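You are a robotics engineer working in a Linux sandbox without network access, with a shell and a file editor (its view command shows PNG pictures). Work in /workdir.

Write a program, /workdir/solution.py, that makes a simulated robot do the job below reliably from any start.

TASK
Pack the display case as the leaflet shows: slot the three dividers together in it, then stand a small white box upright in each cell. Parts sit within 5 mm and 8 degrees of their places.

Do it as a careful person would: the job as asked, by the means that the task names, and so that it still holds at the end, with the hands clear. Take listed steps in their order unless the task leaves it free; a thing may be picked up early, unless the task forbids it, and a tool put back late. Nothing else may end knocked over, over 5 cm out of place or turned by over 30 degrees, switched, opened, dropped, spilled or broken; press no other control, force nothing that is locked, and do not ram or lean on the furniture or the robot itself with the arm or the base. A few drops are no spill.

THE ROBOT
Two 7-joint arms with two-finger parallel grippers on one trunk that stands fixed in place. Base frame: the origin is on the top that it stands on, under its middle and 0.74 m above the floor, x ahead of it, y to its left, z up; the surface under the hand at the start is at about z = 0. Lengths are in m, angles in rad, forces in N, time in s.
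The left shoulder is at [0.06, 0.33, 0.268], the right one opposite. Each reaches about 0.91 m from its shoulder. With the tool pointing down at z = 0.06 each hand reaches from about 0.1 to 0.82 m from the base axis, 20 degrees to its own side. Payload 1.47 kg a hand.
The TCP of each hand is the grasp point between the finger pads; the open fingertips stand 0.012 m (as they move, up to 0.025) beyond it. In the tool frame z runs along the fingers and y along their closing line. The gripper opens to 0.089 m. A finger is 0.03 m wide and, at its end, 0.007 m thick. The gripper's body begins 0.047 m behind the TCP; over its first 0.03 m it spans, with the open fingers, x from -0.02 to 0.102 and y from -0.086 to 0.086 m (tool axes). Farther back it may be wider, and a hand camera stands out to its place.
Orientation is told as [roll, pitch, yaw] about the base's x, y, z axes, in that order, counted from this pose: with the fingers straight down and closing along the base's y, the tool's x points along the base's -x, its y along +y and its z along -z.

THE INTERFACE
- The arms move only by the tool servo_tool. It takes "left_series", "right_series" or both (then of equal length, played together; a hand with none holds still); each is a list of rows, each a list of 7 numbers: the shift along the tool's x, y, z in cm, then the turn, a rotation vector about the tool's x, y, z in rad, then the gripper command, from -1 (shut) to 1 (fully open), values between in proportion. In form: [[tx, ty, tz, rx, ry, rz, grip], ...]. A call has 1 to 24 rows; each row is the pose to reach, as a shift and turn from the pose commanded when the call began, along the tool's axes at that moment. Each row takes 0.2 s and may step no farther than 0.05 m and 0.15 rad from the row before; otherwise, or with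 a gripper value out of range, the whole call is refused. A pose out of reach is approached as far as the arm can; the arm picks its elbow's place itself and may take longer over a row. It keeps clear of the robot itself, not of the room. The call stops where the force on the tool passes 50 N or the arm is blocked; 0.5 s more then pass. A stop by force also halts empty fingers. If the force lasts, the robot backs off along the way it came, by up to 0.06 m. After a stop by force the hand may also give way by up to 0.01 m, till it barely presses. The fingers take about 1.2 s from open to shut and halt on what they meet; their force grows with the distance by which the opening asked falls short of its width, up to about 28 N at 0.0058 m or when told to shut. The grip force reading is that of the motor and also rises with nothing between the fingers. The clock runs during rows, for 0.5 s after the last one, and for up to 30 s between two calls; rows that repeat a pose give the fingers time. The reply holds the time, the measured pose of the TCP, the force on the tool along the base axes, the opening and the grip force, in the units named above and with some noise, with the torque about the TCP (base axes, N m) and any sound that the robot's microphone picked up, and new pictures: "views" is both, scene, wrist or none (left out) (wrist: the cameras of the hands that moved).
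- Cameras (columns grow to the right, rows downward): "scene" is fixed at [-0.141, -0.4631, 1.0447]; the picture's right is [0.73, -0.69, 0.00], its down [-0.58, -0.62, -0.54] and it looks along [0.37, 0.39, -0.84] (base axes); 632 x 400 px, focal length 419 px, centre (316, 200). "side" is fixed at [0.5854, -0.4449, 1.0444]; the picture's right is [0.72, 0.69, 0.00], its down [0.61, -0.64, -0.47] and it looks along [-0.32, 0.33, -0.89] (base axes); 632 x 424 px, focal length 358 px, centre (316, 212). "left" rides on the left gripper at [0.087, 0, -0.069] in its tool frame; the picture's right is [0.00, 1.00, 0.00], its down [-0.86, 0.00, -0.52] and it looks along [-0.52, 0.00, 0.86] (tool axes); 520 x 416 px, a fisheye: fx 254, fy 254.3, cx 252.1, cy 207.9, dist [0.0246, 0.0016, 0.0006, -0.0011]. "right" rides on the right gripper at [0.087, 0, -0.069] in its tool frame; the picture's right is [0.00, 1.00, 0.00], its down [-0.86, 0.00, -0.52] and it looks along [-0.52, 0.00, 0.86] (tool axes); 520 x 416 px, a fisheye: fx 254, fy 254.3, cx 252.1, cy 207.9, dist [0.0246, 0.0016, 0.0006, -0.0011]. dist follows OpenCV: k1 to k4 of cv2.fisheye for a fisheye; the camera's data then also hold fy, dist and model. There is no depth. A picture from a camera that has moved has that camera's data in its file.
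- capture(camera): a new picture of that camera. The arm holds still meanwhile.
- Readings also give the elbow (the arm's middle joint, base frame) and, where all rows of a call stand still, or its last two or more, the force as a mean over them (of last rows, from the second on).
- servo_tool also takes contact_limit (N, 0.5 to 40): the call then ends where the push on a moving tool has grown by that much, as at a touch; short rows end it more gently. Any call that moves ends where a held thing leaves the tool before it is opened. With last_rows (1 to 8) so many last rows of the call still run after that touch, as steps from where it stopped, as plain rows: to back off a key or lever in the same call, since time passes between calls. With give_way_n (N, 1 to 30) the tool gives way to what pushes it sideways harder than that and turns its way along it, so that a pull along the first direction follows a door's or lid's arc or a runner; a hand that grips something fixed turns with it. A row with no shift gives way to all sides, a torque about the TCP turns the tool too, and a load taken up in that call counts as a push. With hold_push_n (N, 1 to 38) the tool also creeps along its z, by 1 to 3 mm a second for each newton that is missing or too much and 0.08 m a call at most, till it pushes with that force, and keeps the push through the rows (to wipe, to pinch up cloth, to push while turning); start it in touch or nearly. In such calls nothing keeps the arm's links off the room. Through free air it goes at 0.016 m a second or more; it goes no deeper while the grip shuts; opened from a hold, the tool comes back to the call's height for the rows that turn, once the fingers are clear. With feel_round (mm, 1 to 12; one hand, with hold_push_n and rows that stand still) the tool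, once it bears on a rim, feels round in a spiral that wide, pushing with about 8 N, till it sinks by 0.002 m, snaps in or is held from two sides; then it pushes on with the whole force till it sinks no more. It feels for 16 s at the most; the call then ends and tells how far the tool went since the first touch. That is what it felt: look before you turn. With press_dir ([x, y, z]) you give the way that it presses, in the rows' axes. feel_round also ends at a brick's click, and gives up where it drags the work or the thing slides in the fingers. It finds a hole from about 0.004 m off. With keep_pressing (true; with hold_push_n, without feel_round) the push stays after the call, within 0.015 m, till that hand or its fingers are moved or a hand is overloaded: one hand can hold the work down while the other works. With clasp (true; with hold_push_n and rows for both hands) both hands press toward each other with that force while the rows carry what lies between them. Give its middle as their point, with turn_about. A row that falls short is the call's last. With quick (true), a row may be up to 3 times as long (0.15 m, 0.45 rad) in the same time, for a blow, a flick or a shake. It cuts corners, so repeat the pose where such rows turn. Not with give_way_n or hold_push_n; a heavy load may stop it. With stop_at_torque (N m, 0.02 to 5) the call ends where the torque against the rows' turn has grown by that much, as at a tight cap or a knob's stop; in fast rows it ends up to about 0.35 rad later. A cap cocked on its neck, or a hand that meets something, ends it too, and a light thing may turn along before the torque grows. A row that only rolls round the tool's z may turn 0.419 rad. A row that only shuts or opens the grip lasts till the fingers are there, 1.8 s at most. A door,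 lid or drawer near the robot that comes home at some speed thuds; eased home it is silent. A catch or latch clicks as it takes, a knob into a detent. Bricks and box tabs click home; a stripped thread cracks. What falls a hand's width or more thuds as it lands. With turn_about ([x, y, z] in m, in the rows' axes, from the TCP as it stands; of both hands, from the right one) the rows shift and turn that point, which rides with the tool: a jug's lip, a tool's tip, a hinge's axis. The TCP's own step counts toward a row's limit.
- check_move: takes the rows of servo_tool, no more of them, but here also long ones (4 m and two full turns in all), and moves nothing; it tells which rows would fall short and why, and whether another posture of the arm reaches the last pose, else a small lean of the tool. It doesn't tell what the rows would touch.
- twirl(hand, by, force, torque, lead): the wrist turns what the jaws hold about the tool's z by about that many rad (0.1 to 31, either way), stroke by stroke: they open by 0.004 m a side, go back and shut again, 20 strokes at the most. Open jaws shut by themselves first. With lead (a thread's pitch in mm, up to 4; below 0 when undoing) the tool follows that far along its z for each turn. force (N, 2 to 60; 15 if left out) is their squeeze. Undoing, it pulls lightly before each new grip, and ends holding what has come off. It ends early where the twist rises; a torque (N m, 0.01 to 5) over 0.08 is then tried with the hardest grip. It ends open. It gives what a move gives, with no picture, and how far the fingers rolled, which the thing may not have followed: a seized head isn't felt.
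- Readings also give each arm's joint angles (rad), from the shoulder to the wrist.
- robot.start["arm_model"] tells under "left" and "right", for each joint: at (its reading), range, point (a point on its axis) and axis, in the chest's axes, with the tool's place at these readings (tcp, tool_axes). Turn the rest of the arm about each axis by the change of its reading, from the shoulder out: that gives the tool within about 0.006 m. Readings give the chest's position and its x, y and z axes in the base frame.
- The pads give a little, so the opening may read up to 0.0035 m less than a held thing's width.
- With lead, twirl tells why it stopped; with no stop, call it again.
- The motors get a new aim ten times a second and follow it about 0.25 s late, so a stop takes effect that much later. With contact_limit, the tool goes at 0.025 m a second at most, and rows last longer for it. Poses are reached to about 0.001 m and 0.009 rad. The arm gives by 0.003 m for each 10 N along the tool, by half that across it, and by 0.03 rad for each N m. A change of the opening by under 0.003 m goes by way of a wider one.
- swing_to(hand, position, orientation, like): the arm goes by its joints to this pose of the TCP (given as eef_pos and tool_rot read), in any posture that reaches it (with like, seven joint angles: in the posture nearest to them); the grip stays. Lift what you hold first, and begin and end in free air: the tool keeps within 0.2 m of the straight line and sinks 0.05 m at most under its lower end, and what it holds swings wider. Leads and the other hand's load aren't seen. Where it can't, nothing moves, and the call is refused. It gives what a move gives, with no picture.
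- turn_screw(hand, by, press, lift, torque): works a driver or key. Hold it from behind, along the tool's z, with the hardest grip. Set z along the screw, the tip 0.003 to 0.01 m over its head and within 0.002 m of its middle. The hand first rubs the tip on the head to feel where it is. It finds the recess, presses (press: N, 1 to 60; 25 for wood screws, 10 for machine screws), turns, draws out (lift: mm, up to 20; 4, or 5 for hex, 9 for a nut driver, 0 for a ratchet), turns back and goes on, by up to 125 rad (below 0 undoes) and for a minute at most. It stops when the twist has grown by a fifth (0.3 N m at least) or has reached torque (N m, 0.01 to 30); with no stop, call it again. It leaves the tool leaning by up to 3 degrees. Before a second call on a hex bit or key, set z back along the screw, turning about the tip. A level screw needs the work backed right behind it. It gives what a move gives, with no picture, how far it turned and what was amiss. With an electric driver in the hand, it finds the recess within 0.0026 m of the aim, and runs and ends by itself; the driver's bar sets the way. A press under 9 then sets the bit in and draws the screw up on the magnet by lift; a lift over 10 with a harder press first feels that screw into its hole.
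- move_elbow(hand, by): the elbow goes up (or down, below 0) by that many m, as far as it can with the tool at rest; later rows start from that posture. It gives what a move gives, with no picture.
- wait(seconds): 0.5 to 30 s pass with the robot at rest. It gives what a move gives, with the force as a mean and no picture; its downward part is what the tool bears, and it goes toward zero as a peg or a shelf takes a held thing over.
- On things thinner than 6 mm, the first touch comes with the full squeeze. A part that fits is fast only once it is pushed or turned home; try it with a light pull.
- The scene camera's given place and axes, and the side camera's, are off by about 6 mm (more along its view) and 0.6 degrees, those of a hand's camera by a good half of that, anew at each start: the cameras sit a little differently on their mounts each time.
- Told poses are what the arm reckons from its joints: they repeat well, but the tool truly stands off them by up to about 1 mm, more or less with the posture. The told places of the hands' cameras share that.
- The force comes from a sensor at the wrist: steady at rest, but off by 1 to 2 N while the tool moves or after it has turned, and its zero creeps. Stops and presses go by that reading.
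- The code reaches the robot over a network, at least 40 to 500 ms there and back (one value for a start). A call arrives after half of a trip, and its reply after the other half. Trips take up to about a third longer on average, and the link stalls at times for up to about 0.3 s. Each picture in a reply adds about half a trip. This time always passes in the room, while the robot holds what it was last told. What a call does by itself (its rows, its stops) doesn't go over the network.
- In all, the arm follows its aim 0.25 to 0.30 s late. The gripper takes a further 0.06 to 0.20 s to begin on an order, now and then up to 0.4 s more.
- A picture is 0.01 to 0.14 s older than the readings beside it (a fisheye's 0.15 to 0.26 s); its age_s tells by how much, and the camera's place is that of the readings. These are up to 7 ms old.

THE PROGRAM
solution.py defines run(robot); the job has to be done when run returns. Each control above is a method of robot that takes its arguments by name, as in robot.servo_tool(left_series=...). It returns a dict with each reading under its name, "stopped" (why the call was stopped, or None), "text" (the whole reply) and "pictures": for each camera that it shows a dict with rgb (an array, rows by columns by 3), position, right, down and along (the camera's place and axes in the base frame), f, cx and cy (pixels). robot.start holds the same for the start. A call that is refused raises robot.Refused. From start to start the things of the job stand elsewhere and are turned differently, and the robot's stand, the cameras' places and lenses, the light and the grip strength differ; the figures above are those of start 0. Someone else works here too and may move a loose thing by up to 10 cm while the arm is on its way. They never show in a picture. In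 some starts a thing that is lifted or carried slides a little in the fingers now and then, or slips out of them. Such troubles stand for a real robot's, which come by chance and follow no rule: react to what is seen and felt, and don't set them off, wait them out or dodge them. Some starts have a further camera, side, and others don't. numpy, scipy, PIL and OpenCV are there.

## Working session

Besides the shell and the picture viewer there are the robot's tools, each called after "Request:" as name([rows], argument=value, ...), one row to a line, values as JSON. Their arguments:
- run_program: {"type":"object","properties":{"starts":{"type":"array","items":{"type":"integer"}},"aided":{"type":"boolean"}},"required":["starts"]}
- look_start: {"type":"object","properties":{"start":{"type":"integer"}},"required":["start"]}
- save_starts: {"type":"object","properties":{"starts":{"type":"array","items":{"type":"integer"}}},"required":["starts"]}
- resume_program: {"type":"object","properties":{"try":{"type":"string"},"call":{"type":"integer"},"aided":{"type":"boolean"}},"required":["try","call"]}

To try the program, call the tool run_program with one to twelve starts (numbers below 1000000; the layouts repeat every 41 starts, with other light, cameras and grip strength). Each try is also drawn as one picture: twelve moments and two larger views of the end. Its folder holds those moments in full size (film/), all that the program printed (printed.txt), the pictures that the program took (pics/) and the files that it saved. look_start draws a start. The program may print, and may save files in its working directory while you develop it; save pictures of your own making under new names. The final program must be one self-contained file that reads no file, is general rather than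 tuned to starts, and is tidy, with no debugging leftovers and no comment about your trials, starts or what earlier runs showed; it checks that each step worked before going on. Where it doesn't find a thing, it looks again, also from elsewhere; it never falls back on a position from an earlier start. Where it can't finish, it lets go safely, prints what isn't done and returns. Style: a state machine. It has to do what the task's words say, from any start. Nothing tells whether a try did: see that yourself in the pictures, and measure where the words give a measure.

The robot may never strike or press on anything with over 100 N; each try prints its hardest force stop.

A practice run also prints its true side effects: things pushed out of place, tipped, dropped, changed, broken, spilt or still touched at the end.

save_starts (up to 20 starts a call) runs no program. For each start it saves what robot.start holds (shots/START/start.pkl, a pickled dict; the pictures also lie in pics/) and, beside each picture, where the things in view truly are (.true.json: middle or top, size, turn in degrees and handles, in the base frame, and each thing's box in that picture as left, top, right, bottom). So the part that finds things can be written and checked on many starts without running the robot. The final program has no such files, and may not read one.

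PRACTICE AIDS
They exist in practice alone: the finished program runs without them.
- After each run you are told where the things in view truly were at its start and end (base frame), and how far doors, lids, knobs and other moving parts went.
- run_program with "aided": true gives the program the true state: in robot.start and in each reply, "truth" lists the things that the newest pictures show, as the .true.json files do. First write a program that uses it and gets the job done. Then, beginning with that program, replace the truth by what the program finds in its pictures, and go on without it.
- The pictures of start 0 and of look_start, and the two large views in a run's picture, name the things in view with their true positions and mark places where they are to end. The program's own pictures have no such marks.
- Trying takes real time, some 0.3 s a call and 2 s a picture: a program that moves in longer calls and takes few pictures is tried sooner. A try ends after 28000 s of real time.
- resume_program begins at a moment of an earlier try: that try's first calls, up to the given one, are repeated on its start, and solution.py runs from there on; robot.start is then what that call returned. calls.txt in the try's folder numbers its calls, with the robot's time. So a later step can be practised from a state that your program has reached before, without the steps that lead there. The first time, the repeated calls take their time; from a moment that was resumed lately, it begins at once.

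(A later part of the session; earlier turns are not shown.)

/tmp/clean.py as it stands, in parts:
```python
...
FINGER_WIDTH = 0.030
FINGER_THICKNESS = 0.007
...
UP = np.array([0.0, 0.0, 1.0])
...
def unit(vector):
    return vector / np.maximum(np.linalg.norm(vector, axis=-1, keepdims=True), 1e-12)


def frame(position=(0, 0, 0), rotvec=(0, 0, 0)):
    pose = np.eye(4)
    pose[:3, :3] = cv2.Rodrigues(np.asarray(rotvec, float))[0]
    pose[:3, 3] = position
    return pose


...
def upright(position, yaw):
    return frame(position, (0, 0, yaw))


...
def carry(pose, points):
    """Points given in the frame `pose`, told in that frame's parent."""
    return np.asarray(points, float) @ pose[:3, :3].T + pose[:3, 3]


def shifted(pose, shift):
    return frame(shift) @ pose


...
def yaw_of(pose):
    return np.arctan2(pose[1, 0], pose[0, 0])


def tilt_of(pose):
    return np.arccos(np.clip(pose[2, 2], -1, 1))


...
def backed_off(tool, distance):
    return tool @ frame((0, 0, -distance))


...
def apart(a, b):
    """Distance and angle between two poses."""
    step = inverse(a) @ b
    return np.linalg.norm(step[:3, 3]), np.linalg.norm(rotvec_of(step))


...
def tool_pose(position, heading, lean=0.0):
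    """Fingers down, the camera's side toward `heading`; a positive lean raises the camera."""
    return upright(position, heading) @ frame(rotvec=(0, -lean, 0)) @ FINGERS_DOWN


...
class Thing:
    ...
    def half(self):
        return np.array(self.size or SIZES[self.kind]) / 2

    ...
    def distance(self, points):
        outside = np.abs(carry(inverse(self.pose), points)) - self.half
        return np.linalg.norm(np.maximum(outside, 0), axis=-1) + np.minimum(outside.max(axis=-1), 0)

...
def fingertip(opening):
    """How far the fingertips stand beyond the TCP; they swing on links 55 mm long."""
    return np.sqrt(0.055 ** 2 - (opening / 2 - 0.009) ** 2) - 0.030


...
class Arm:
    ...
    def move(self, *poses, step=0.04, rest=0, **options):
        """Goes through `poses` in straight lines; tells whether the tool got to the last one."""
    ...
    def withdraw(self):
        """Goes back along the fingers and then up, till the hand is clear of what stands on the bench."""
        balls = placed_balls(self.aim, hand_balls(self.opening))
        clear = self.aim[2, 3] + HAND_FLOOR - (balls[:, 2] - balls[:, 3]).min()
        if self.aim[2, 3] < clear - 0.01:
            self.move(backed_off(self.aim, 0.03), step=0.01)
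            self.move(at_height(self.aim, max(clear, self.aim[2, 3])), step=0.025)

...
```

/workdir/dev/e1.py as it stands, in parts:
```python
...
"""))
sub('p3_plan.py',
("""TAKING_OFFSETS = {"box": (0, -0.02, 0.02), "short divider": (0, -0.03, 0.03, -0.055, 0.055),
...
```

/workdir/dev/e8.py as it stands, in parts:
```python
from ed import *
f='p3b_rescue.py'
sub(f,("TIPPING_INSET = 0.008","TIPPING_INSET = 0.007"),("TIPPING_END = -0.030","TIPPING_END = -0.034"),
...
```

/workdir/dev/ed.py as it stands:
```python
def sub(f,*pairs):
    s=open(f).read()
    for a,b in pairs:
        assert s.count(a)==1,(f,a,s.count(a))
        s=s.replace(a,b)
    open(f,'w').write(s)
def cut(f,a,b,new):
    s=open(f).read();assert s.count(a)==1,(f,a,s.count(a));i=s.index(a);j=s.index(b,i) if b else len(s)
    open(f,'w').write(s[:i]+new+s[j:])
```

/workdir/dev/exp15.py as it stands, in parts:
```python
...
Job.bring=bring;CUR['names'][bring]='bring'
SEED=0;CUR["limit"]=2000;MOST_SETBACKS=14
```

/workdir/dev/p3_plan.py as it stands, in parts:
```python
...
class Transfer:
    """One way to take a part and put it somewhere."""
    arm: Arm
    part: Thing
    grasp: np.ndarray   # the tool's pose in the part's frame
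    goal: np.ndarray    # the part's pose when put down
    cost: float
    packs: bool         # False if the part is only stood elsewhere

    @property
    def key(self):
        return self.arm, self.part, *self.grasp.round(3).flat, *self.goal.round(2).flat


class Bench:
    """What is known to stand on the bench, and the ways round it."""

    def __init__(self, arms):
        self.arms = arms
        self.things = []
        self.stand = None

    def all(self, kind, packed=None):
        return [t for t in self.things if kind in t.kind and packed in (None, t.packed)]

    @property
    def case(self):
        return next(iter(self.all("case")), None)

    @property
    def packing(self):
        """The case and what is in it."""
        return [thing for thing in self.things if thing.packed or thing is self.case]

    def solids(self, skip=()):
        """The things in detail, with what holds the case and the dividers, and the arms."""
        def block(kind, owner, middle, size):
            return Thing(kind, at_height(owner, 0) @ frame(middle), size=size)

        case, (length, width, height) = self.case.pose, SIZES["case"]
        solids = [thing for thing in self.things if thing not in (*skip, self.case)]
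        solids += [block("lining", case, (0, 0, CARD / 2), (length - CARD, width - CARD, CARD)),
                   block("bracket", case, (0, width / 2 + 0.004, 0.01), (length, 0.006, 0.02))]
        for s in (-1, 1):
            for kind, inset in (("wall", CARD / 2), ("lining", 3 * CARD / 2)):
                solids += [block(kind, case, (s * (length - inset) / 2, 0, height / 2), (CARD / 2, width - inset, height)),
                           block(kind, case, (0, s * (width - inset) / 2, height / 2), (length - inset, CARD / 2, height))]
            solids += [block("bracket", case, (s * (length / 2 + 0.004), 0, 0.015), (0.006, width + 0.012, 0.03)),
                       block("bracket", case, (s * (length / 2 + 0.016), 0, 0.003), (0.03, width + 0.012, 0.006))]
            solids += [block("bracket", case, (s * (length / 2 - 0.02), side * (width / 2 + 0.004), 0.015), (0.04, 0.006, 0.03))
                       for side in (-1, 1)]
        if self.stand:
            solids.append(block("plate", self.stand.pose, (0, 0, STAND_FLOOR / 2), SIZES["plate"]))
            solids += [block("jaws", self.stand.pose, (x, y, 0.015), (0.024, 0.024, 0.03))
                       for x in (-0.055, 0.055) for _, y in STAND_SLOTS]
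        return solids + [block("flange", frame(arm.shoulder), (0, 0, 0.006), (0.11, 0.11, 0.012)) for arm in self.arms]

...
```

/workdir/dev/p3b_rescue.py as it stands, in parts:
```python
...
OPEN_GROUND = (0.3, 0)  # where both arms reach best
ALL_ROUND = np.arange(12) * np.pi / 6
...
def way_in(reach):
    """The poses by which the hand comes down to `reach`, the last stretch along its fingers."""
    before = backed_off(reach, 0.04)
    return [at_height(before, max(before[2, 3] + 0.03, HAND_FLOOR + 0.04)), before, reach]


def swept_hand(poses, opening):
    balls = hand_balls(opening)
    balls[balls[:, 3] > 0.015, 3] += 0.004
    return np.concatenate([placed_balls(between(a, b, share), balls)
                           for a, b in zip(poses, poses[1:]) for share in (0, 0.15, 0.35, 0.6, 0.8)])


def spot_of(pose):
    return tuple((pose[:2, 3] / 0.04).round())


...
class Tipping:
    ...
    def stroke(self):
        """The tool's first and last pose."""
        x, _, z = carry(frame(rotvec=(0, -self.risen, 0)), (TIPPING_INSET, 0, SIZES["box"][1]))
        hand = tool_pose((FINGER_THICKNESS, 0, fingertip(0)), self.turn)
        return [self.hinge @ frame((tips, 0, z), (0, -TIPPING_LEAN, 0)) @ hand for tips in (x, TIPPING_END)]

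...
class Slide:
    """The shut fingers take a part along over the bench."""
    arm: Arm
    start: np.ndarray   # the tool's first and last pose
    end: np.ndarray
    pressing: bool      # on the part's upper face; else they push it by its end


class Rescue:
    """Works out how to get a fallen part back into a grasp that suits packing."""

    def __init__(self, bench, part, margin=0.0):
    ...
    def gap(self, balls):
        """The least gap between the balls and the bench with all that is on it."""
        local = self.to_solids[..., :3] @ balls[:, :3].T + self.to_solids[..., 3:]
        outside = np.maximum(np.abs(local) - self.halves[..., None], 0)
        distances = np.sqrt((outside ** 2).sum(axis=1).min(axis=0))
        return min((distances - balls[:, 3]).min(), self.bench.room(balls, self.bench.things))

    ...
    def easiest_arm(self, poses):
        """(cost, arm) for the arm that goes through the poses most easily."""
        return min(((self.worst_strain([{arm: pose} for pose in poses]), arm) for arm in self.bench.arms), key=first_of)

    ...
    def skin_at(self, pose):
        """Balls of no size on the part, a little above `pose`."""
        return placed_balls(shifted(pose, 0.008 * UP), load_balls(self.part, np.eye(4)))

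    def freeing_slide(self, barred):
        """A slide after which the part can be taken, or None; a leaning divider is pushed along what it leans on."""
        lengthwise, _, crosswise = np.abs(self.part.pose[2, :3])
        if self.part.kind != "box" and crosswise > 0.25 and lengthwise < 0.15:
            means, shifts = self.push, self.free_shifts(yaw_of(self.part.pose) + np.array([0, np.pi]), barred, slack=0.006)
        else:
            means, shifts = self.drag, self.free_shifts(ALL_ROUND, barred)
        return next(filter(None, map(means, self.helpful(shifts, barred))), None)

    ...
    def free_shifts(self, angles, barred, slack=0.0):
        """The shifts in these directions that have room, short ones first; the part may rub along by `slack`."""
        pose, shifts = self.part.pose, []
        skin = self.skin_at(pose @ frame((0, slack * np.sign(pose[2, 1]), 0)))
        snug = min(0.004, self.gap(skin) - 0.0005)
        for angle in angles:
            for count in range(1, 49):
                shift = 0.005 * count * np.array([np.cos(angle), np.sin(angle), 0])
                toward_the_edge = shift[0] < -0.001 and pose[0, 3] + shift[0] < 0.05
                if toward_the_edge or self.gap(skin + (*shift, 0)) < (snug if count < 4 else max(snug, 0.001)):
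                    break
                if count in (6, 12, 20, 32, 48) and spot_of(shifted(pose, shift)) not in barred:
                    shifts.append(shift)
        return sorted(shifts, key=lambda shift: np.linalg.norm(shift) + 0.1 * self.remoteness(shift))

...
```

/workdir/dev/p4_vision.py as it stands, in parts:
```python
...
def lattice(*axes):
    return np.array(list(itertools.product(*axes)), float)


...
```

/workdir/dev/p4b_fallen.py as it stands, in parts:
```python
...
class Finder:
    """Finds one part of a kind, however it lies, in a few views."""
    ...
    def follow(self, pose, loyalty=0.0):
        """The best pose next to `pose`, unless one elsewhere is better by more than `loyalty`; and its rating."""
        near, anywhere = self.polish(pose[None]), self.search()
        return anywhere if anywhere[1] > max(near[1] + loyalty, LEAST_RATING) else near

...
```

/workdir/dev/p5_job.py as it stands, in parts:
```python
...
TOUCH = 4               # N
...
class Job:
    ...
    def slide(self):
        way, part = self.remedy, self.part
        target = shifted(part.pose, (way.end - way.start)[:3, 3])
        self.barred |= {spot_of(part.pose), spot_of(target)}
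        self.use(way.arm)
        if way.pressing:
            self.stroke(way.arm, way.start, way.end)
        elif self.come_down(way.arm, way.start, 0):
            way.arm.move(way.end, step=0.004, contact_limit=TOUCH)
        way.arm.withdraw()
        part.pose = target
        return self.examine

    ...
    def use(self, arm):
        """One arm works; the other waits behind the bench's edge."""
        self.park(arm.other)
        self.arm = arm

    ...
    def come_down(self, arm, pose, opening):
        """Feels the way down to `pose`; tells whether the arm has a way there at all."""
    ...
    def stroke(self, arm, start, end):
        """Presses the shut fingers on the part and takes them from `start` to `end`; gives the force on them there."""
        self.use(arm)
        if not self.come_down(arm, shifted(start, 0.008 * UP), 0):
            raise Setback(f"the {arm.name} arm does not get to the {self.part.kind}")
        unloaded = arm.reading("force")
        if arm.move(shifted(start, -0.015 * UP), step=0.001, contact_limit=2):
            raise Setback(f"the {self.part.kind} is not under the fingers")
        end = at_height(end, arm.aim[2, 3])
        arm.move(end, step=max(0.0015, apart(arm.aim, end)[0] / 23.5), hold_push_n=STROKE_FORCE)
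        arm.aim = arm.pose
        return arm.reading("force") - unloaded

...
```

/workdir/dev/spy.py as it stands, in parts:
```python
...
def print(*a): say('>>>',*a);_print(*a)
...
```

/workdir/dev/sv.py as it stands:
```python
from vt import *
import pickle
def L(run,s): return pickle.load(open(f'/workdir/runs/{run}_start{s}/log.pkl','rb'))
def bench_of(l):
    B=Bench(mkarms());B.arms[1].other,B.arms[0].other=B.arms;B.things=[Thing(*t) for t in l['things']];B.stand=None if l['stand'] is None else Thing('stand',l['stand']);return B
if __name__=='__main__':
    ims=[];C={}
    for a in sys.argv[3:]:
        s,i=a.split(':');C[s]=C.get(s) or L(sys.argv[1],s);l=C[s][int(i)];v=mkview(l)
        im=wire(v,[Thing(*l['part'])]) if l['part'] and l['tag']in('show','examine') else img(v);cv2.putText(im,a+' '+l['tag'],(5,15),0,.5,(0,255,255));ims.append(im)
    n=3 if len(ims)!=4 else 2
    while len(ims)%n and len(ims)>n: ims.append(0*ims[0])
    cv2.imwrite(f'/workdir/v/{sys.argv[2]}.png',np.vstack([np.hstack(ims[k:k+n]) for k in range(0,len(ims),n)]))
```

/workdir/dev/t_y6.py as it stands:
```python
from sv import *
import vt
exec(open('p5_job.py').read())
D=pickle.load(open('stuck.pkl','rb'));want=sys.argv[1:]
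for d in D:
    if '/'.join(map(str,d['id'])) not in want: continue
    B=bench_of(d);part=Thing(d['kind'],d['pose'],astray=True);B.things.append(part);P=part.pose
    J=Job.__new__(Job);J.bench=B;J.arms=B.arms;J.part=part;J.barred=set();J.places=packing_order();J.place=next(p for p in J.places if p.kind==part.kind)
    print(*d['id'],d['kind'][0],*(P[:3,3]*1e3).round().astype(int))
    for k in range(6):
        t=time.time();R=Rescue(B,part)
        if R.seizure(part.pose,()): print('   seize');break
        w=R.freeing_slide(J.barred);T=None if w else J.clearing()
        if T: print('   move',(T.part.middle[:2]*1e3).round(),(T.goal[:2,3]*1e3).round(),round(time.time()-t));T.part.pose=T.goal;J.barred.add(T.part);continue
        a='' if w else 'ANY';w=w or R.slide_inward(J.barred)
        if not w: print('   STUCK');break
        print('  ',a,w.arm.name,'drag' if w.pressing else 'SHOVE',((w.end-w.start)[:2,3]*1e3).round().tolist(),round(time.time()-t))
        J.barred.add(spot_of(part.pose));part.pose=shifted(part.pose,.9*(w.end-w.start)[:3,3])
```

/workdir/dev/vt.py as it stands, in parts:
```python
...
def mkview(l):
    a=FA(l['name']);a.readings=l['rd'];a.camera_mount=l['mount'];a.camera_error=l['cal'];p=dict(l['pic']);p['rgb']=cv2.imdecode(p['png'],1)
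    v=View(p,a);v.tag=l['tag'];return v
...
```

View /workdir/v/holder.png

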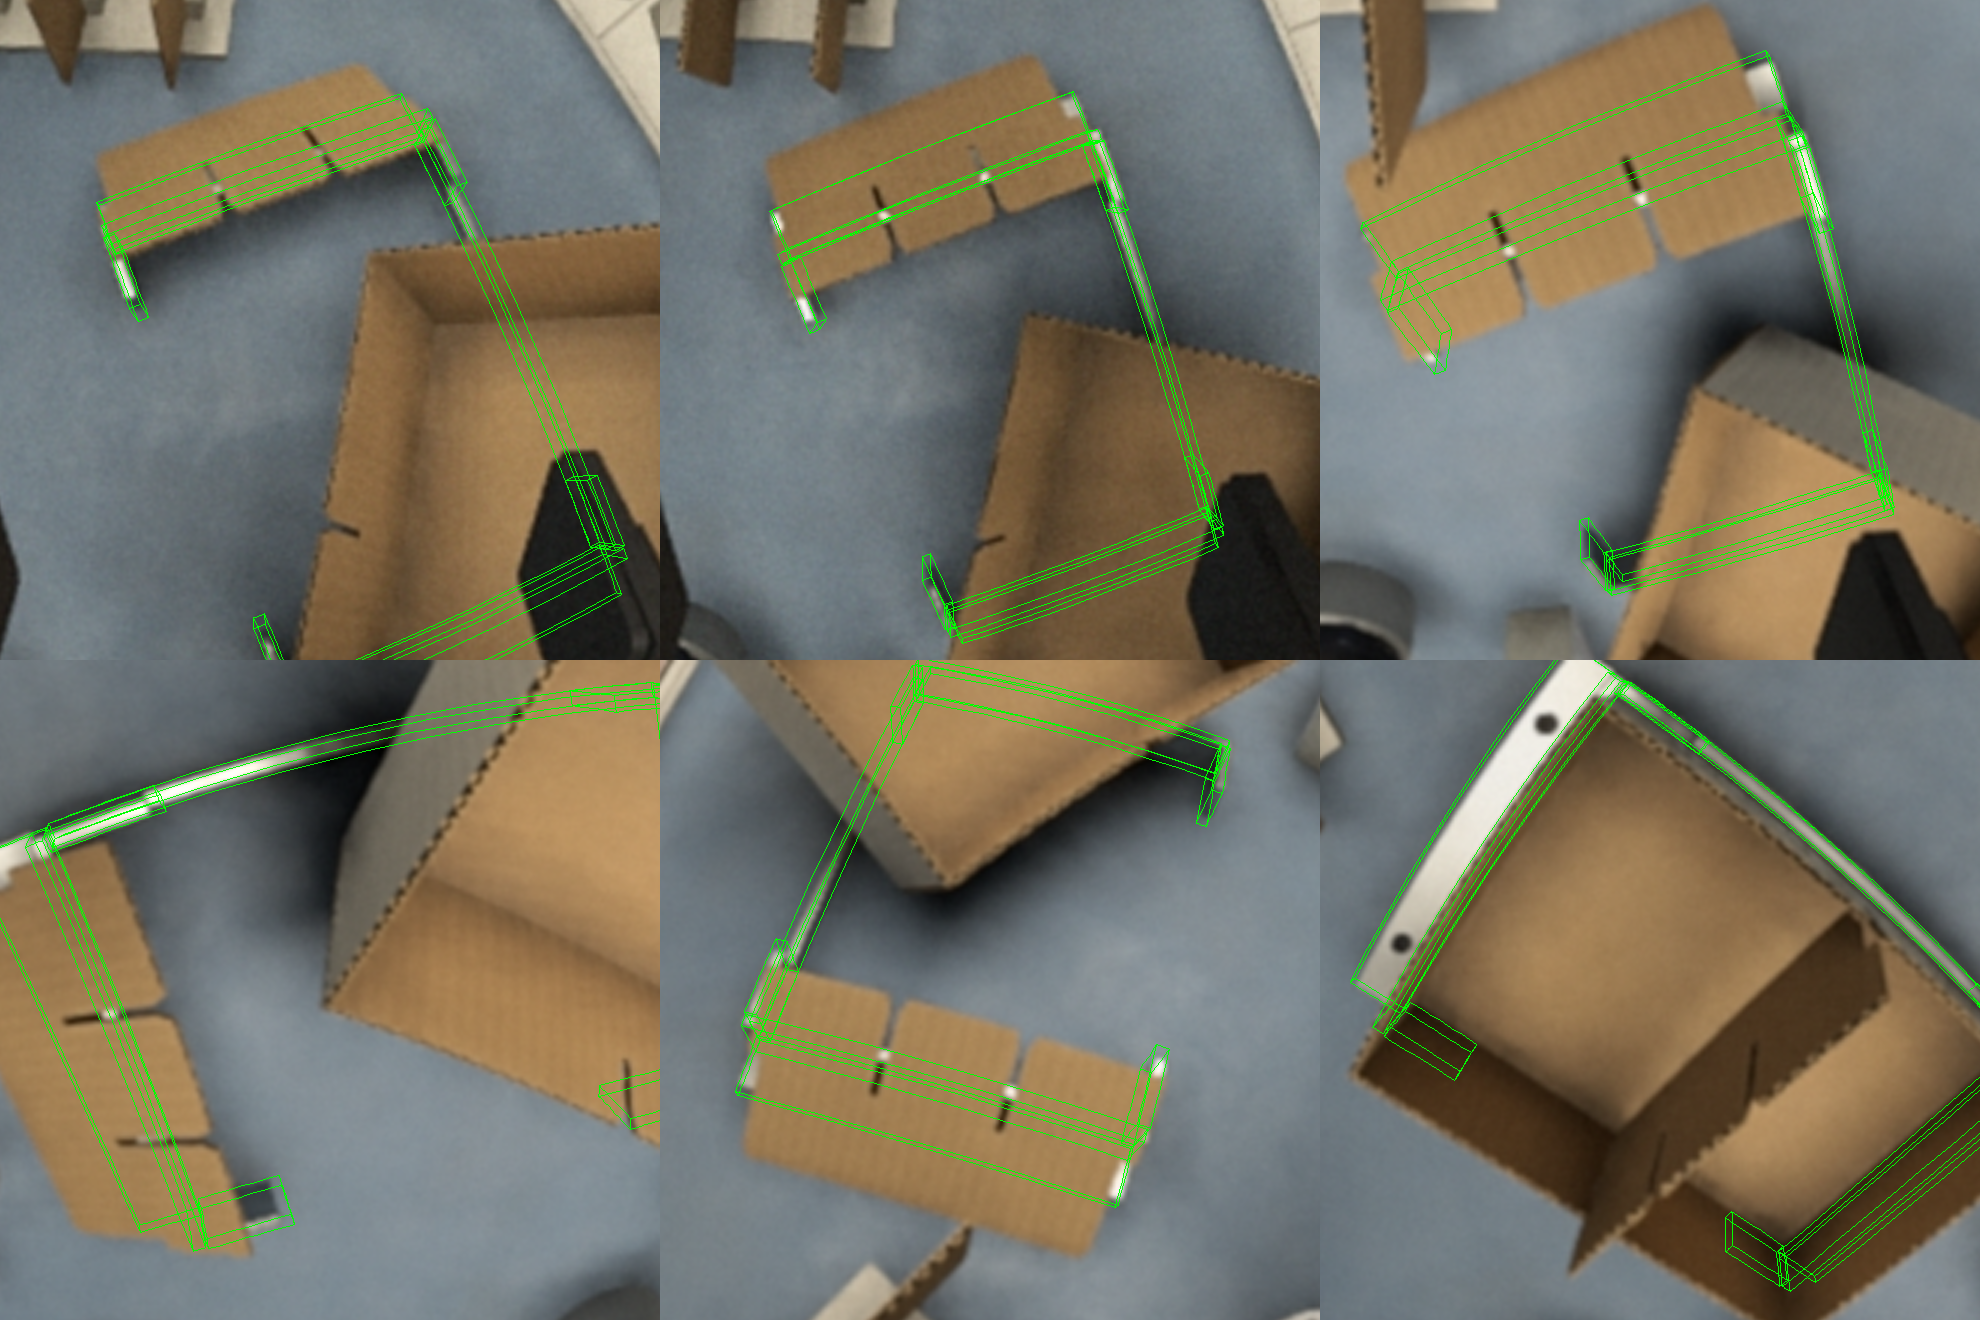

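```bash
cd /workdir/dev; python - <<'E'
from ed import *
sub('p3_plan.py',('''(s * (length / 2 - 0.02), side * (width / 2 + 0.004), 0.015), (0.04, 0.006, 0.03))''','''(s * (length / 2 - 0.018), side * (width / 2 + 0.004), 0.015), (0.036, 0.006, 0.03))'''))
sub('p3b_rescue.py',('''    """The shut fingers take a part along over the bench."""''','''    """The shut fingers drag or push a part over the bench."""'''),('''    pressing: bool      # on the part's upper face; else they push it by its end
''',''))
s=open('p3b_rescue.py').read()
s=s[:s.index('    def freeing_slide')]+'''    @property
    def leans(self):
        """Whether the part is a divider that leans on something; it is pushed along that, as a drag would slip."""
        lengthwise, _, crosswise = slopes = np.abs(self.part.pose[2, :3])
        on_bench = self.part.middle[2] - slopes @ self.part.half < 0.005
        return self.part.kind != "box" and on_bench and crosswise > 0.06 and lengthwise < 0.15

    def freeing_slide(self, barred):
        """A slide after which the part can be taken, rather one that leaves room to spare; or None."""
        trials = itertools.product((Rescue(self.bench, self.part, margin=0.008), self), self.slides(barred))
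        return next((slide for plans, slide in trials
                     if any(plan(slide.outcome(self.part.pose), barred) for plan in (plans.tipping, plans.seizure))), None)

    def slide_inward(self, barred):
        """The slide that ends nearest to open ground, or None."""
        return min(self.slides(barred), key=self.remoteness, default=None)

    def remoteness(self, slide):
        return np.linalg.norm(slide.outcome(self.part.pose)[:2, 3] - OPEN_GROUND)

    def slides(self, barred):
        """The slides that have room, short ones first."""
        slides = filter(None, map(self.push if self.leans else self.drag, self.free_shifts(barred)))
        return sorted(slides, key=lambda slide: apart(slide.start, slide.end)[0] + 0.1 * self.remoteness(slide))

    def free_shifts(self, barred):
        pose, leans = self.part.pose, self.leans
        skin = self.skin_at(pose @ frame((0, 0.006 * leans * np.sign(pose[2, 1]), 0)))
        snug = min(0.004, self.gap(skin) - 0.0005)
        for angle in yaw_of(pose) + np.array([0, np.pi]) if leans else ALL_ROUND:
            for count in range(1, 49):
                shift = 0.005 * count * np.array([np.cos(angle), np.sin(angle), 0])
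                toward_the_edge = shift[0] < -0.001 and pose[0, 3] + shift[0] < 0.05
                if toward_the_edge or self.gap(skin + (*shift, 0)) < (snug if count < 4 else max(snug, 0.001)):
                    break
                if count in (6, 12, 20, 32, 48) and spot_of(shifted(pose, shift)) not in barred:
                    yield shift

    def drag(self, shift):
        """The slide by `shift` with the shut fingers on the part's upper face, or None."""
        part = self.part
        face = np.abs(part.pose[2, :3] / part.half).argmax()
        middle = part.middle + part.pose[:3, face] * np.sign(part.pose[2, face]) * part.half[face]
        spots = [middle + share * part.half[0] * part.pose[:3, 0] + 0.004 * UP for share in (0, -0.5, 0.5)]
        return self.slide(spots, ALL_ROUND[::2], shift)

    def push(self, shift):
        """The slide by `shift` with the shut fingers on the bench behind the part's end, or None."""
        part, yaw = self.part, np.arctan2(shift[1], shift[0])
        behind = lattice([-part.half[0] - FINGER_THICKNESS - 0.006], (0, -0.01, 0.01, -0.02, 0.02, -0.03, 0.03), [0])
        spots = carry(upright((*part.middle[:2], 0.005), yaw), behind)
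        return self.slide(spots, (yaw - np.pi / 2, yaw + np.pi / 2), shift + 0.006 * unit(shift))

    def slide(self, spots, headings, shift):
        """The easiest slide from the first of the spots from which the fingertips can make it, or None."""
        for spot in spots:
            options = []
            for heading in headings:
                start = tool_pose(spot + fingertip(0) * UP, heading)
                end = shifted(start, shift)
                path = [*way_in(start), end, way_in(end)[0]]
                if all(self.gap(swept_hand(path, opening)) > 0.0035 for opening in (0, 0.03)):
                    cost, arm = self.easiest_arm([path[0], end])
                    options += [(cost, Slide(arm, start, end))] if np.isfinite(cost) else []
            if options:
                return min(options, key=first_of)[1]
        return None
'''
open('p3b_rescue.py','w').write(s)
sub('p3b_rescue.py',('''    end: np.ndarray

''','''    end: np.ndarray

    def outcome(self, pose):
        """The part lags a little behind the fingers."""
        return shifted(pose, 0.88 * (self.end - self.start)[:3, 3])

'''))
sub('p5_job.py',('''        target = shifted(part.pose, (way.end - way.start)[:3, 3])
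        self.barred |= {spot_of(part.pose), spot_of(target)}
        self.use(way.arm)
        if way.pressing:
            self.stroke(way.arm, way.start, way.end)
        elif self.come_down(way.arm, way.start, 0):
            way.arm.move(way.end, step=0.004, contact_limit=TOUCH)
        way.arm.withdraw()
        part.pose = target
''','''        self.barred |= {spot_of(part.pose), spot_of(way.outcome(part.pose))}
        self.stroke(way.arm, way.start, way.end)
        way.arm.withdraw()
        part.pose = way.outcome(part.pose)
'''),('''"""Presses the shut fingers on the part and takes them from''','''"""Presses the shut fingers down and takes them from'''),('''f"the {self.part.kind} is not under the fingers"''','''"the fingers found nothing to press on"'''))
sub('p3b_rescue.py',('''        """The slides that have room, short ones first."""
        slides = filter(None, map(self.push if self.leans else self.drag, self.free_shifts(barred)))
''','''        """The slides that have room and do not end on a barred spot, short ones first."""
        slides = [slide for slide in map(self.push if self.leans else self.drag, self.free_shifts())
                  if slide and spot_of(slide.outcome(self.part.pose)) not in barred]
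'''),('def free_shifts(self, barred):','def free_shifts(self):'),(' and spot_of(shifted(pose, shift)) not in barred:',':'))
E
cat > mkstuck2.py <<'E'
from sv import *
import re,glob
D=pickle.load(open('stuck.pkl','rb'));print(len(D),D[0].keys(),[d['id'] for d in D])
E
OMP_NUM_THREADS=1 python mkstuck2.py; grep -l stuck.pkl *.py
```

```text
58 dict_keys(['id', 'what', 'kind', 'pose', 'things', 'stand']) [('038', '126', 26), ('038', '127', 119), ('038', '127', 157), ('038', '129', 56), ('038', '132', 28), ('038', '136', 28), ('038', '136', 70), ('038', '136', 94), ('038', '136', 106), ('038', '136', 118), ('038', '136', 124), ('038', '147', 28), ('038', '148', 60), ('038', '148', 72), ('038', '148', 76), ('038', '148', 80), ('038', '148', 88), ('038', '148', 114), ('039', '124', 112), ('039', '124', 133), ('039', '124', 148), ('039', '126', 102), ('039', '128', 123), ('039', '128', 127), ('039', '128', 131), ('039', '128', 139), ('039', '128', 143), ('039', '128', 147), ('039', '133', 115), ('039', '133', 119), ('039', '133', 123), ('039', '133', 127), ('039', '133', 131), ('039', '133', 135), ('039', '134', 85), ('039', '135', 39), ('039', '135', 43), ('039', '135', 47), ('039', '135', 51), ('039', '135', 55), ('039', '135', 59), ('039', '135', 63), ('039', '135', 71), ('039', '135', 79), ('039', '135', 91), ('039', '135', 95), ('039', '135', 103), ('039', '135', 107), ('039', '135', 111), ('045', '124', 14), ('045', '124', 18), ('045', '124', 22), ('047', '140', 37), ('047', '142', 39), ('047', '142', 71), ('047', '144', 99), ('047', '146', 37), ('047', '146', 129)]
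mkstuck2.py
t_y3.py
t_y4.py
t_y6.py
t_y7.py
```

```bash
cd /workdir/dev; cat > mkstuck2.py <<'E'
from sv import *
exec(open('p5_job.py').read())
import re,glob
D=[d for d in pickle.load(open('stuck.pkl','rb')) if d['id'][0]!='048']
for s,idx in (('136',(62,66)),('138',(26,30)),('139',(51,)),('140',(34,)),('143',(45,49)),('144',(37,)),('145',(52,)),('146',(53,)),('147',(54,62))):
    Lg=L('048',s)
    for i in idx:
        l=Lg[i];B=bench_of(l);part=Thing(*l['part'])
        P,r=Finder(part.kind,[mkview(m) for m in Lg[i-3:i+1]],B.solids(),B.case).follow(part.pose)
        D.append(dict(id=('048',s,i),what='slide',kind=part.kind,pose=P,things=l['things'],stand=l['stand']));print(s,i,P[:3,3]*1e3,round(np.degrees(tilt_of(P))),round(r,2),flush=True)
pickle.dump(D,open('stuck.pkl','wb'))
E
OMP_NUM_THREADS=1 timeout 550 python mkstuck2.py; sed -i "s/'drag' if w.pressing else 'SHOVE'/'SHOVE' if R.leans else 'drag'/" t_y6.py; sed -i "s/'drag' if w.pressing else 'SHOVE'/'SHOVE' if Rescue(J.bench,J.part).leans else 'drag'/" spy.py
```

```text
136 62 [ 281.34 -215.85   16.8 ] 68 0.64
136 66 [ 221.8  -221.22   15.9 ] 71 0.75
138 26 [283.33 -99.48  37.11] 33 0.62
138 30 [303.51 -74.97   6.63] 84 0.66
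139 51 [287.25 104.38  39.79] 28 0.51
140 34 [283.51 102.99  38.27] 31 0.52
143 45 [412.54 252.53  18.51] 69 0.68
143 49 [414.47 250.4   10.15] 77 0.62
144 37 [281.8  396.18  39.82] 28 0.53
145 52 [182.14 -66.86  17.35] 70 0.65
146 53 [280.87  83.49  19.14] 66 0.65
147 54 [ 286.72 -165.25   17.08] 68 0.65
147 62 [ 257.08 -175.27    6.74] 83 0.75
```

```bash
cd /workdir/dev; export OMP_NUM_THREADS=1; (timeout 560 python -u t_y6.py 048/136/62 048/136/66 048/138/26 048/138/30 048/139/51 048/140/34 038/132/28 039/134/85 > /tmp/a.txt 2>&1 &  timeout 560 python -u t_y6.py 048/143/45 048/143/49 048/144/37 048/145/52 048/146/53 048/147/54 048/147/62 038/148/60 038/136/28 > /tmp/b.txt 2>&1; wait); cat /tmp/a.txt /tmp/b.txt | tr -s ' ' | tr '\n' ';' | sed 's/;0/\n0/g'
```

```text
038 132 28 s 312 317 16; left SHOVE [66.0, -1.0] 7; seize
039 134 85 l 284 420 16; left SHOVE [106.0, 1.0] 8; seize
048 136 62 s 281 -216 17; right SHOVE [-66.0, -1.0] 7; seize
048 136 66 s 222 -221 16; left SHOVE [-106.0, 0.0] 8; seize
048 138 26 s 283 -99 37; right SHOVE [66.0, -0.0] 8; seize
048 138 30 s 304 -75 7; STUCK
048 139 51 s 287 104 40; seize
048 140 34 s 284 103 38; left SHOVE [-36.0, -0.0] 5; seize
038 136 28 s 125 66 1; move [ 91. -148.] [500. 280.] 1; STUCK
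038 148 60 s 421 282 9; left SHOVE [4.0, 66.0] 8; seize
048 143 45 s 413 253 19; STUCK
048 143 49 s 414 250 10; STUCK
048 144 37 s 282 396 40; left SHOVE [66.0, 0.0] 4; seize
048 145 52 s 182 -67 17; left SHOVE [106.0, -0.0] 7; seize
048 146 53 s 281 83 19; move [115. 40.] [ 420. -200.] 8; left SHOVE [-66.0, -0.0] 13; seize
048 147 54 s 287 -165 17; left SHOVE [66.0, 0.0] 9; seize
048 147 62 s 257 -175 7; left SHOVE [-66.0, 0.0] 8; seize;
```

```bash
cd /workdir/dev; export OMP_NUM_THREADS=1; cat > t_z2.py <<'E'
from sv import *
D=pickle.load(open('stuck.pkl','rb'));want=sys.argv[1:]
for d in D:
    if '/'.join(map(str,d['id'])) not in want: continue
    B=bench_of(d);part=Thing(d['kind'],d['pose'],astray=True);B.things.append(part);P=part.pose;R=Rescue(B,part)
    print(d['id'],P[:3,3]*1e3,'yaw',np.degrees(yaw_of(P)),'slopes',P[2,:3],'leans',R.leans,'case',B.case.middle)
    sk=carry(P,part.skin());print('  near',[(t.kind,round(t.distance(sk).min()*1e3)) for t in B.solids([part]) if t.distance(sk).min()<.06 and t.kind not in('wall','lining')])
    S=list(R.free_shifts());print('  shifts',[tuple((s[:2]*1e3).round().astype(int).tolist()) for s in S])
    for sh in S[:1]+S[-1:]:
        if not R.leans: continue
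        yaw=np.arctan2(sh[1],sh[0])
        for o in (0,-.02,.02):
            for h in (yaw-np.pi/2,yaw+np.pi/2):
                st=tool_pose(carry(upright((*part.middle[:2],.005),yaw),(-part.half[0]-.013,o,0))+fingertip(0)*UP,h);e=shifted(st,sh);path=[*way_in(st),e,way_in(e)[0]]
                b=np.r_[swept_hand(path,0),swept_hand(path,.03)];t=min(B.solids([part]),key=lambda t:(t.distance(b[:,:3])-b[:,3]).min())
                print('    ',(sh[:2]*1e3).round(),o,round(np.degrees(h)),t.kind,round(R.gap(b)*1e3,1),R.easiest_arm([path[0],e])[0])
E
python t_z2.py 048/138/30 048/143/45 048/143/49 038/136/28; python sv.py 048 a 138:28 138:30 143:47 143:49
```

```text
('038', '136', 28) [125.4   66.4    1.32] yaw -112.22868709016042 slopes [0.01 1.   0.  ] leans False case [ 0.29 -0.05  0.04]
  near [('long divider', 25), ('bracket', 15), ('bracket', 4), ('bracket', 15), ('plate', 16), ('jaws', 39), ('jaws', 52)]
  shifts []
('048', '138', 30) [303.51 -74.97   6.63] yaw -179.94795367641453 slopes [-0.02 -0.99  0.1 ] leans True case [ 0.28 -0.25  0.04]
  near [('long divider', 19), ('long divider', 9), ('bracket', 12), ('bracket', 0), ('bracket', 2), ('bracket', 19), ('bracket', 12), ('plate', 11), ('jaws', 39)]
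  shifts []
('048', '143', 45) [412.54 252.53  18.51] yaw -88.79790425567542 slopes [-0.03  0.93  0.37] leans True case [0.29 0.25 0.04]
  near [('leaflet', -1), ('bracket', 11), ('bracket', 35), ('bracket', 45), ('bracket', 7), ('bracket', 36), ('bracket', 44), ('bracket', 1)]
  shifts []
('048', '143', 49) [414.47 250.4   10.15] yaw -89.22915287826675 slopes [-0.    0.98  0.22] leans True case [0.29 0.25 0.04]
  near [('leaflet', -1), ('bracket', 1), ('bracket', 36), ('bracket', 38), ('bracket', 2), ('bracket', 34), ('bracket', 36), ('bracket', 1)]
  shifts []
```

View /workdir/v/a.png

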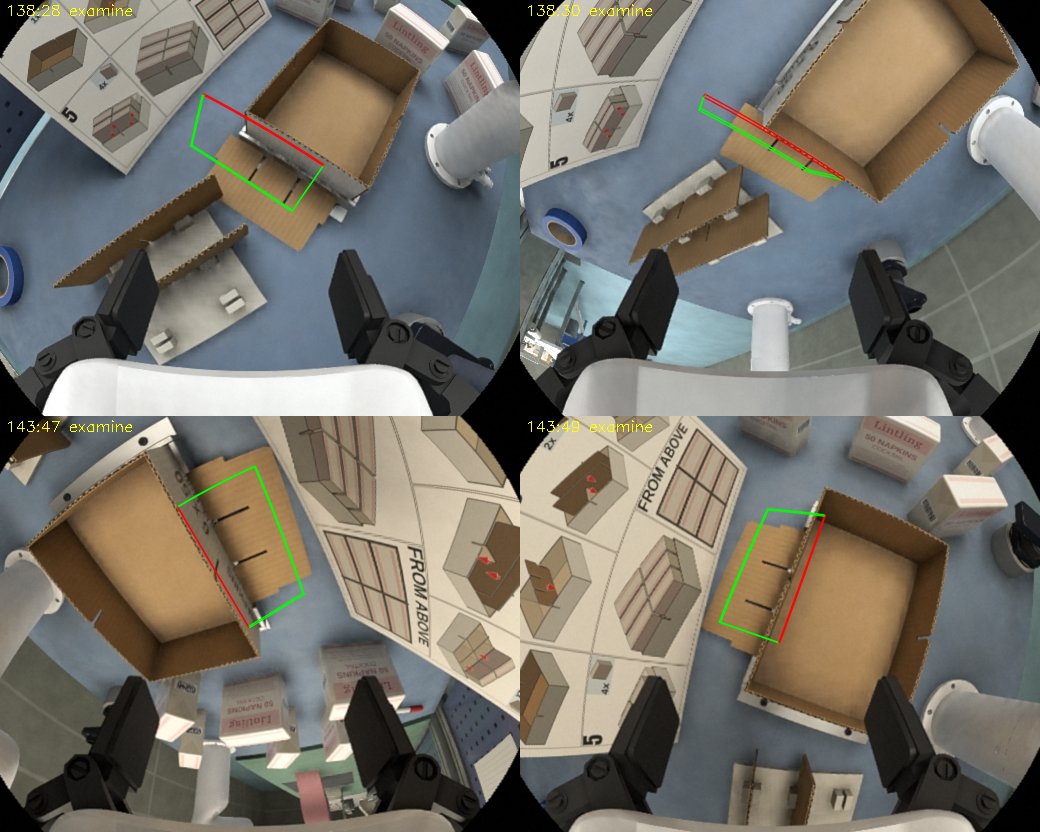

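```bash
cd /workdir/dev; export OMP_NUM_THREADS=1; python - <<'E'
from ed import *
sub('p3b_rescue.py',('''    end: np.ndarray

    def outcome(self, pose):
        """The part lags''','''    end: np.ndarray
    pressing: bool      # on the part's upper face; else they push it by its end

    def outcome(self, pose):
        """The part lags'''),
('''        skin = self.skin_at(pose @ frame((0, 0.006 * leans * np.sign(pose[2, 1]), 0)))
''','''        skin = self.skin_at(pose @ np.diag((1, 1, 0.75 if leans else 1, 1)))    # its long edges may rub along
'''),
('with the shut fingers on the bench behind the part\'s end','with the shut fingers low behind the part\'s end'),
('(*part.middle[:2], 0.005), yaw)','(*part.middle[:2], 0.004), yaw)'),
('Slide(arm, start, end))','Slide(arm, start, end, not self.leans))'))
sub('p5_job.py',('''        self.stroke(way.arm, way.start, way.end)
        way.arm.withdraw()
''','''        self.use(way.arm)
        if way.pressing:
            self.stroke(way.arm, way.start, way.end)
        elif self.come_down(way.arm, way.start, 0):
            way.arm.move(way.end, step=0.004, contact_limit=TOUCH)
        way.arm.withdraw()
'''),('''"""Presses the shut fingers down and takes them from''','''"""Presses the shut fingers on the part and takes them from'''),('''"the fingers found nothing to press on"''','''f"the {self.part.kind} is not under the fingers"'''))
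E
(timeout 560 python -u t_y6.py 048/136/62 048/136/66 048/138/26 048/138/30 048/139/51 048/140/34 038/132/28 039/134/85 > /tmp/a.txt 2>&1 &  timeout 560 python -u t_y6.py 048/143/45 048/143/49 048/144/37 048/145/52 048/146/53 048/147/54 048/147/62 038/148/60 038/136/28 > /tmp/b.txt 2>&1; wait); cat /tmp/a.txt /tmp/b.txt | tr -s ' ' | tr '\n' ';' | sed 's/;0/\n0/g'
```

```text
038 132 28 s 312 317 16; left SHOVE [66.0, -1.0] 11; seize
039 134 85 l 284 420 16; left SHOVE [106.0, 1.0] 12; seize
048 136 62 s 281 -216 17; right SHOVE [-66.0, -1.0] 11; seize
048 136 66 s 222 -221 16; left SHOVE [-106.0, 0.0] 11; seize
048 138 26 s 283 -99 37; right SHOVE [66.0, -0.0] 8; seize
048 138 30 s 304 -75 7; right SHOVE [36.0, 0.0] 8; seize
048 139 51 s 287 104 40; seize
048 140 34 s 284 103 38; left SHOVE [-36.0, -0.0] 8; seize
038 136 28 s 125 66 1; move [ 91. -148.] [500. 280.] 2; STUCK
038 148 60 s 421 282 9; left SHOVE [4.0, 66.0] 12; seize
048 143 45 s 413 253 19; STUCK
048 143 49 s 414 250 10; STUCK
048 144 37 s 282 396 40; left SHOVE [66.0, 0.0] 5; seize
048 145 52 s 182 -67 17; left SHOVE [106.0, -0.0] 10; seize
048 146 53 s 281 83 19; move [115. 40.] [ 420. -200.] 11; left SHOVE [-66.0, -0.0] 14; seize
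048 147 54 s 287 -165 17; left SHOVE [66.0, 0.0] 11; seize
048 147 62 s 257 -175 7; left SHOVE [-66.0, 0.0] 8; seize;
```

```bash
cd /workdir/dev; export OMP_NUM_THREADS=1; python t_z2.py 048/143/45 048/143/49
```

```text
('048', '143', 45) [412.54 252.53  18.51] yaw -88.79790425567542 slopes [-0.03  0.93  0.37] leans True case [0.29 0.25 0.04]
  near [('leaflet', -1), ('bracket', 11), ('bracket', 35), ('bracket', 45), ('bracket', 7), ('bracket', 36), ('bracket', 44), ('bracket', 1)]
  shifts [(1, -30), (1, -60), (2, -100), (-1, 30), (-1, 60)]
     [  1. -30.] 0 -179 lining -0.7 inf
     [  1. -30.] 0 1 leaflet -26.0 0.0
     [  1. -30.] -0.02 -179 wall -6.0 inf
     [  1. -30.] -0.02 1 leaflet -9.0 0.0
     [  1. -30.] 0.02 -179 lining -0.9 inf
     [  1. -30.] 0.02 1 leaflet -26.0 0.0
     [-1. 60.] 0 1 leaflet -9.4 0.0
     [-1. 60.] 0 181 lining -0.0 0.0811792451735465
     [-1. 60.] -0.02 1 leaflet -26.0 0.0
     [-1. 60.] -0.02 181 lining 0.2 0.10225573243279962
     [-1. 60.] 0.02 1 wall -4.5 0.0
     [-1. 60.] 0.02 181 wall -4.5 0.06303166620095761
('048', '143', 49) [414.47 250.4   10.15] yaw -89.22915287826675 slopes [-0.    0.98  0.22] leans True case [0.29 0.25 0.04]
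  near [('leaflet', -1), ('bracket', 1), ('bracket', 36), ('bracket', 38), ('bracket', 2), ('bracket', 34), ('bracket', 36), ('bracket', 1)]
  shifts [(0, -30), (1, -60), (1, -100), (0, 30)]
     [  0. -30.] 0 -179 lining 0.4 inf
     [  0. -30.] 0 1 leaflet -26.0 0.0
     [  0. -30.] -0.02 -179 wall -4.5 inf
     [  0. -30.] -0.02 1 leaflet -11.0 0.0
     [  0. -30.] 0.02 -179 leaflet -2.3 inf
     [  0. -30.] 0.02 1 leaflet -26.0 0.0
     [-0. 30.] 0 1 leaflet -6.8 0.0
     [-0. 30.] 0 181 lining -1.1 0.07847302890982702
     [-0. 30.] -0.02 1 leaflet -24.2 0.0
     [-0. 30.] -0.02 181 lining -0.9 0.09840421350492852
     [-0. 30.] 0.02 1 wall -3.6 0.0
     [-0. 30.] 0.02 181 wall -3.6 0.06057297282613201
```

```bash
cd /workdir/dev; export OMP_NUM_THREADS=1; python - <<'E'
from ed import *
sub('p3b_rescue.py',('''        for spot in spots:
            options = []
            for heading in headings:
                start = tool_pose(spot + fingertip(0) * UP, heading)
''','''        for lean, spot in itertools.product((0, 0.3), spots):
            options = []
            for heading in headings:
                start = backed_off(tool_pose(spot + lean * FINGER_WIDTH / 2 * UP, heading, lean), fingertip(0))
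'''))
E
(timeout 560 python -u t_y6.py 048/136/62 048/143/49 039/128/123 039/135/39 047/146/37 > /tmp/a.txt 2>&1 &  timeout 560 python -u t_y6.py 048/143/45 048/146/53 038/126/26 038/129/56 039/124/112 047/144/99 > /tmp/b.txt 2>&1; wait); cat /tmp/a.txt /tmp/b.txt | tr -s ' ' | tr '\n' ';' | sed 's/;0/\n0/g'; echo; cat exp13.py; cat build.sh
```

```text
039 128 123 l 138 -152 2; left drag [-26.0, 15.0] 2; seize
039 135 39 s 344 12 4; move [442. 128.] [460. 320.] 7; seize
047 146 37 s 261 313 49; left drag [15.0, -26.0] 10; seize
048 136 62 s 281 -216 17; right SHOVE [-66.0, -1.0] 16; seize
048 143 49 s 414 250 10; ANY right SHOVE [-0.0, 36.0] 10; STUCK
038 126 26 s 134 98 30; right drag [-30.0, 52.0] 31; seize
038 129 56 s 196 219 7; STUCK
039 124 112 l 436 337 2; move [443. 129.] [ 460. -240.] 3; STUCK
047 144 99 l 314 86 26; move [385. -9.] [ 300. -240.] 8; seize
048 143 45 s 413 253 19; ANY right SHOVE [-1.0, 36.0] 10; ANY right SHOVE [-1.0, 36.0] 10; STUCK
048 146 53 s 281 83 19; move [115. 40.] [ 420. -200.] 12; left SHOVE [-66.0, -0.0] 16; seize;

# forced drops, to practise the rescue
_bring=Job.bring
def drop(J,rng,lo=.03,hi=1):
    a=J.arm;end=lifted(J.part,J.transfer.goal)@a.hold.grasp
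    path=next(filter(a.can_follow,J.routes(a,a.aim,end,a.hold)))
    k=int(rng.uniform(lo,hi)**.9*len(path));first=max(0,k-8)
    if first: a.move(*path[:first],step=.048)
    rest=(path[first:]+[path[-1]]*6)[:k-first+8];rows=a.rows(rest)
    for r in rows[a.name+'_series'][max(0,k-first-1):]: r[6]=1 if J.part.kind=='box' else -.5
    a.note(J.robot.servo_tool(**rows),rest[-1]);say('DROP',J.part.kind,k,'of',len(path),path[k][:2,3]*1e3);a.set_opening(0);J.check_grip()
def bring(J):
    if not hasattr(J,'rng'):
        J.rng=np.random.default_rng(int(J.robot.start['pictures']['scene']['rgb'].sum())+SEED);J.todo=DROPS(J.rng)
    n=sum(p.part is not None for p in J.places)
    if not J.todo and n>J.lastn and STOP: raise Done('ok')
    if J.todo and n>=J.todo[0]: J.lastn=n;J.todo.pop(0);drop(J,J.rng)
    return _bring(J)
Job.bring=bring;CUR['names'][bring]='bring'
SEED=2;STOP=True;CUR["limit"]=2200;MOST_SETBACKS=22;MOST_RESCUES=20
DROPS=lambda r:[0,0,1,1,2,2,2]
cd /workdir/dev; cat p1_geometry.py p2_arm.py p3_plan.py p3b_rescue.py p4_vision.py p4b_fallen.py p5_job.py $@ > ../solution.py; python -m py_compile ../solution.py && wc -l ../solution.py
```

```bash
cd /workdir/dev; sed -e 's/J.todo=\[.*/J.todo=[(0,lean),(1,lean),(2,lean)]/' -e 's/if J.rng.random()<.4: .*/if J.rng.random()<.4: J.todo.pop(0)/' -e 's/SEED=0;CUR\["limit"\]=2000/SEED=3;CUR["limit"]=1800/' exp15.py > exp16.py; tail -14 exp16.py | cut -c1-200; sh build.sh spy.py exp16.py; python -m pyflakes ../solution.py | head
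```

```text
    P=J.transfer.goal@frame((-s*.0008,rng.choice([0,.015,-.02]) if 'short' in p.kind else 0,0))@turned_about((0,0,-p.half[2]),(0,s*th,0))
    J.travel(a,lifted(p,P)@a.hold.grasp);a.move(shifted(P,.115*UP)@a.hold.grasp,step=.015);a.settle(a.aim);a.move(P@a.hold.grasp,step=.004,contact_limit=5);say('DROP wedge',round(th,2),(a.pose@inverse
def bring(J):
    if not hasattr(J,'rng'):
        J.rng=np.random.default_rng(int(J.robot.start['pictures']['scene']['rgb'].sum())+SEED);J.todo=[(0,lean),(1,lean),(2,lean)]
        if J.rng.random()<.4: J.todo.pop(0)
    n=sum(p.part is not None for p in J.places)
    if J.transfer.packs:
        if not J.todo and n>J.lastn: raise Done('ok')
        if J.todo and n>=J.todo[0][0]:
            J.lastn=n;CUR['tag']='press';J.todo.pop(0)[1](J,J.rng);a=J.arm;a.set_opening(.012);a.move(backed_off(a.aim,.04),step=.01);a.withdraw();a.set_opening(0);J.part.pose=a.pose@inverse(a.hold.gr
    return _bring(J)
Job.bring=bring;CUR['names'][bring]='bring'
SEED=3;CUR["limit"]=1800;MOST_SETBACKS=14
2749 ../solution.py
python3.13: No module named pyflakes
```

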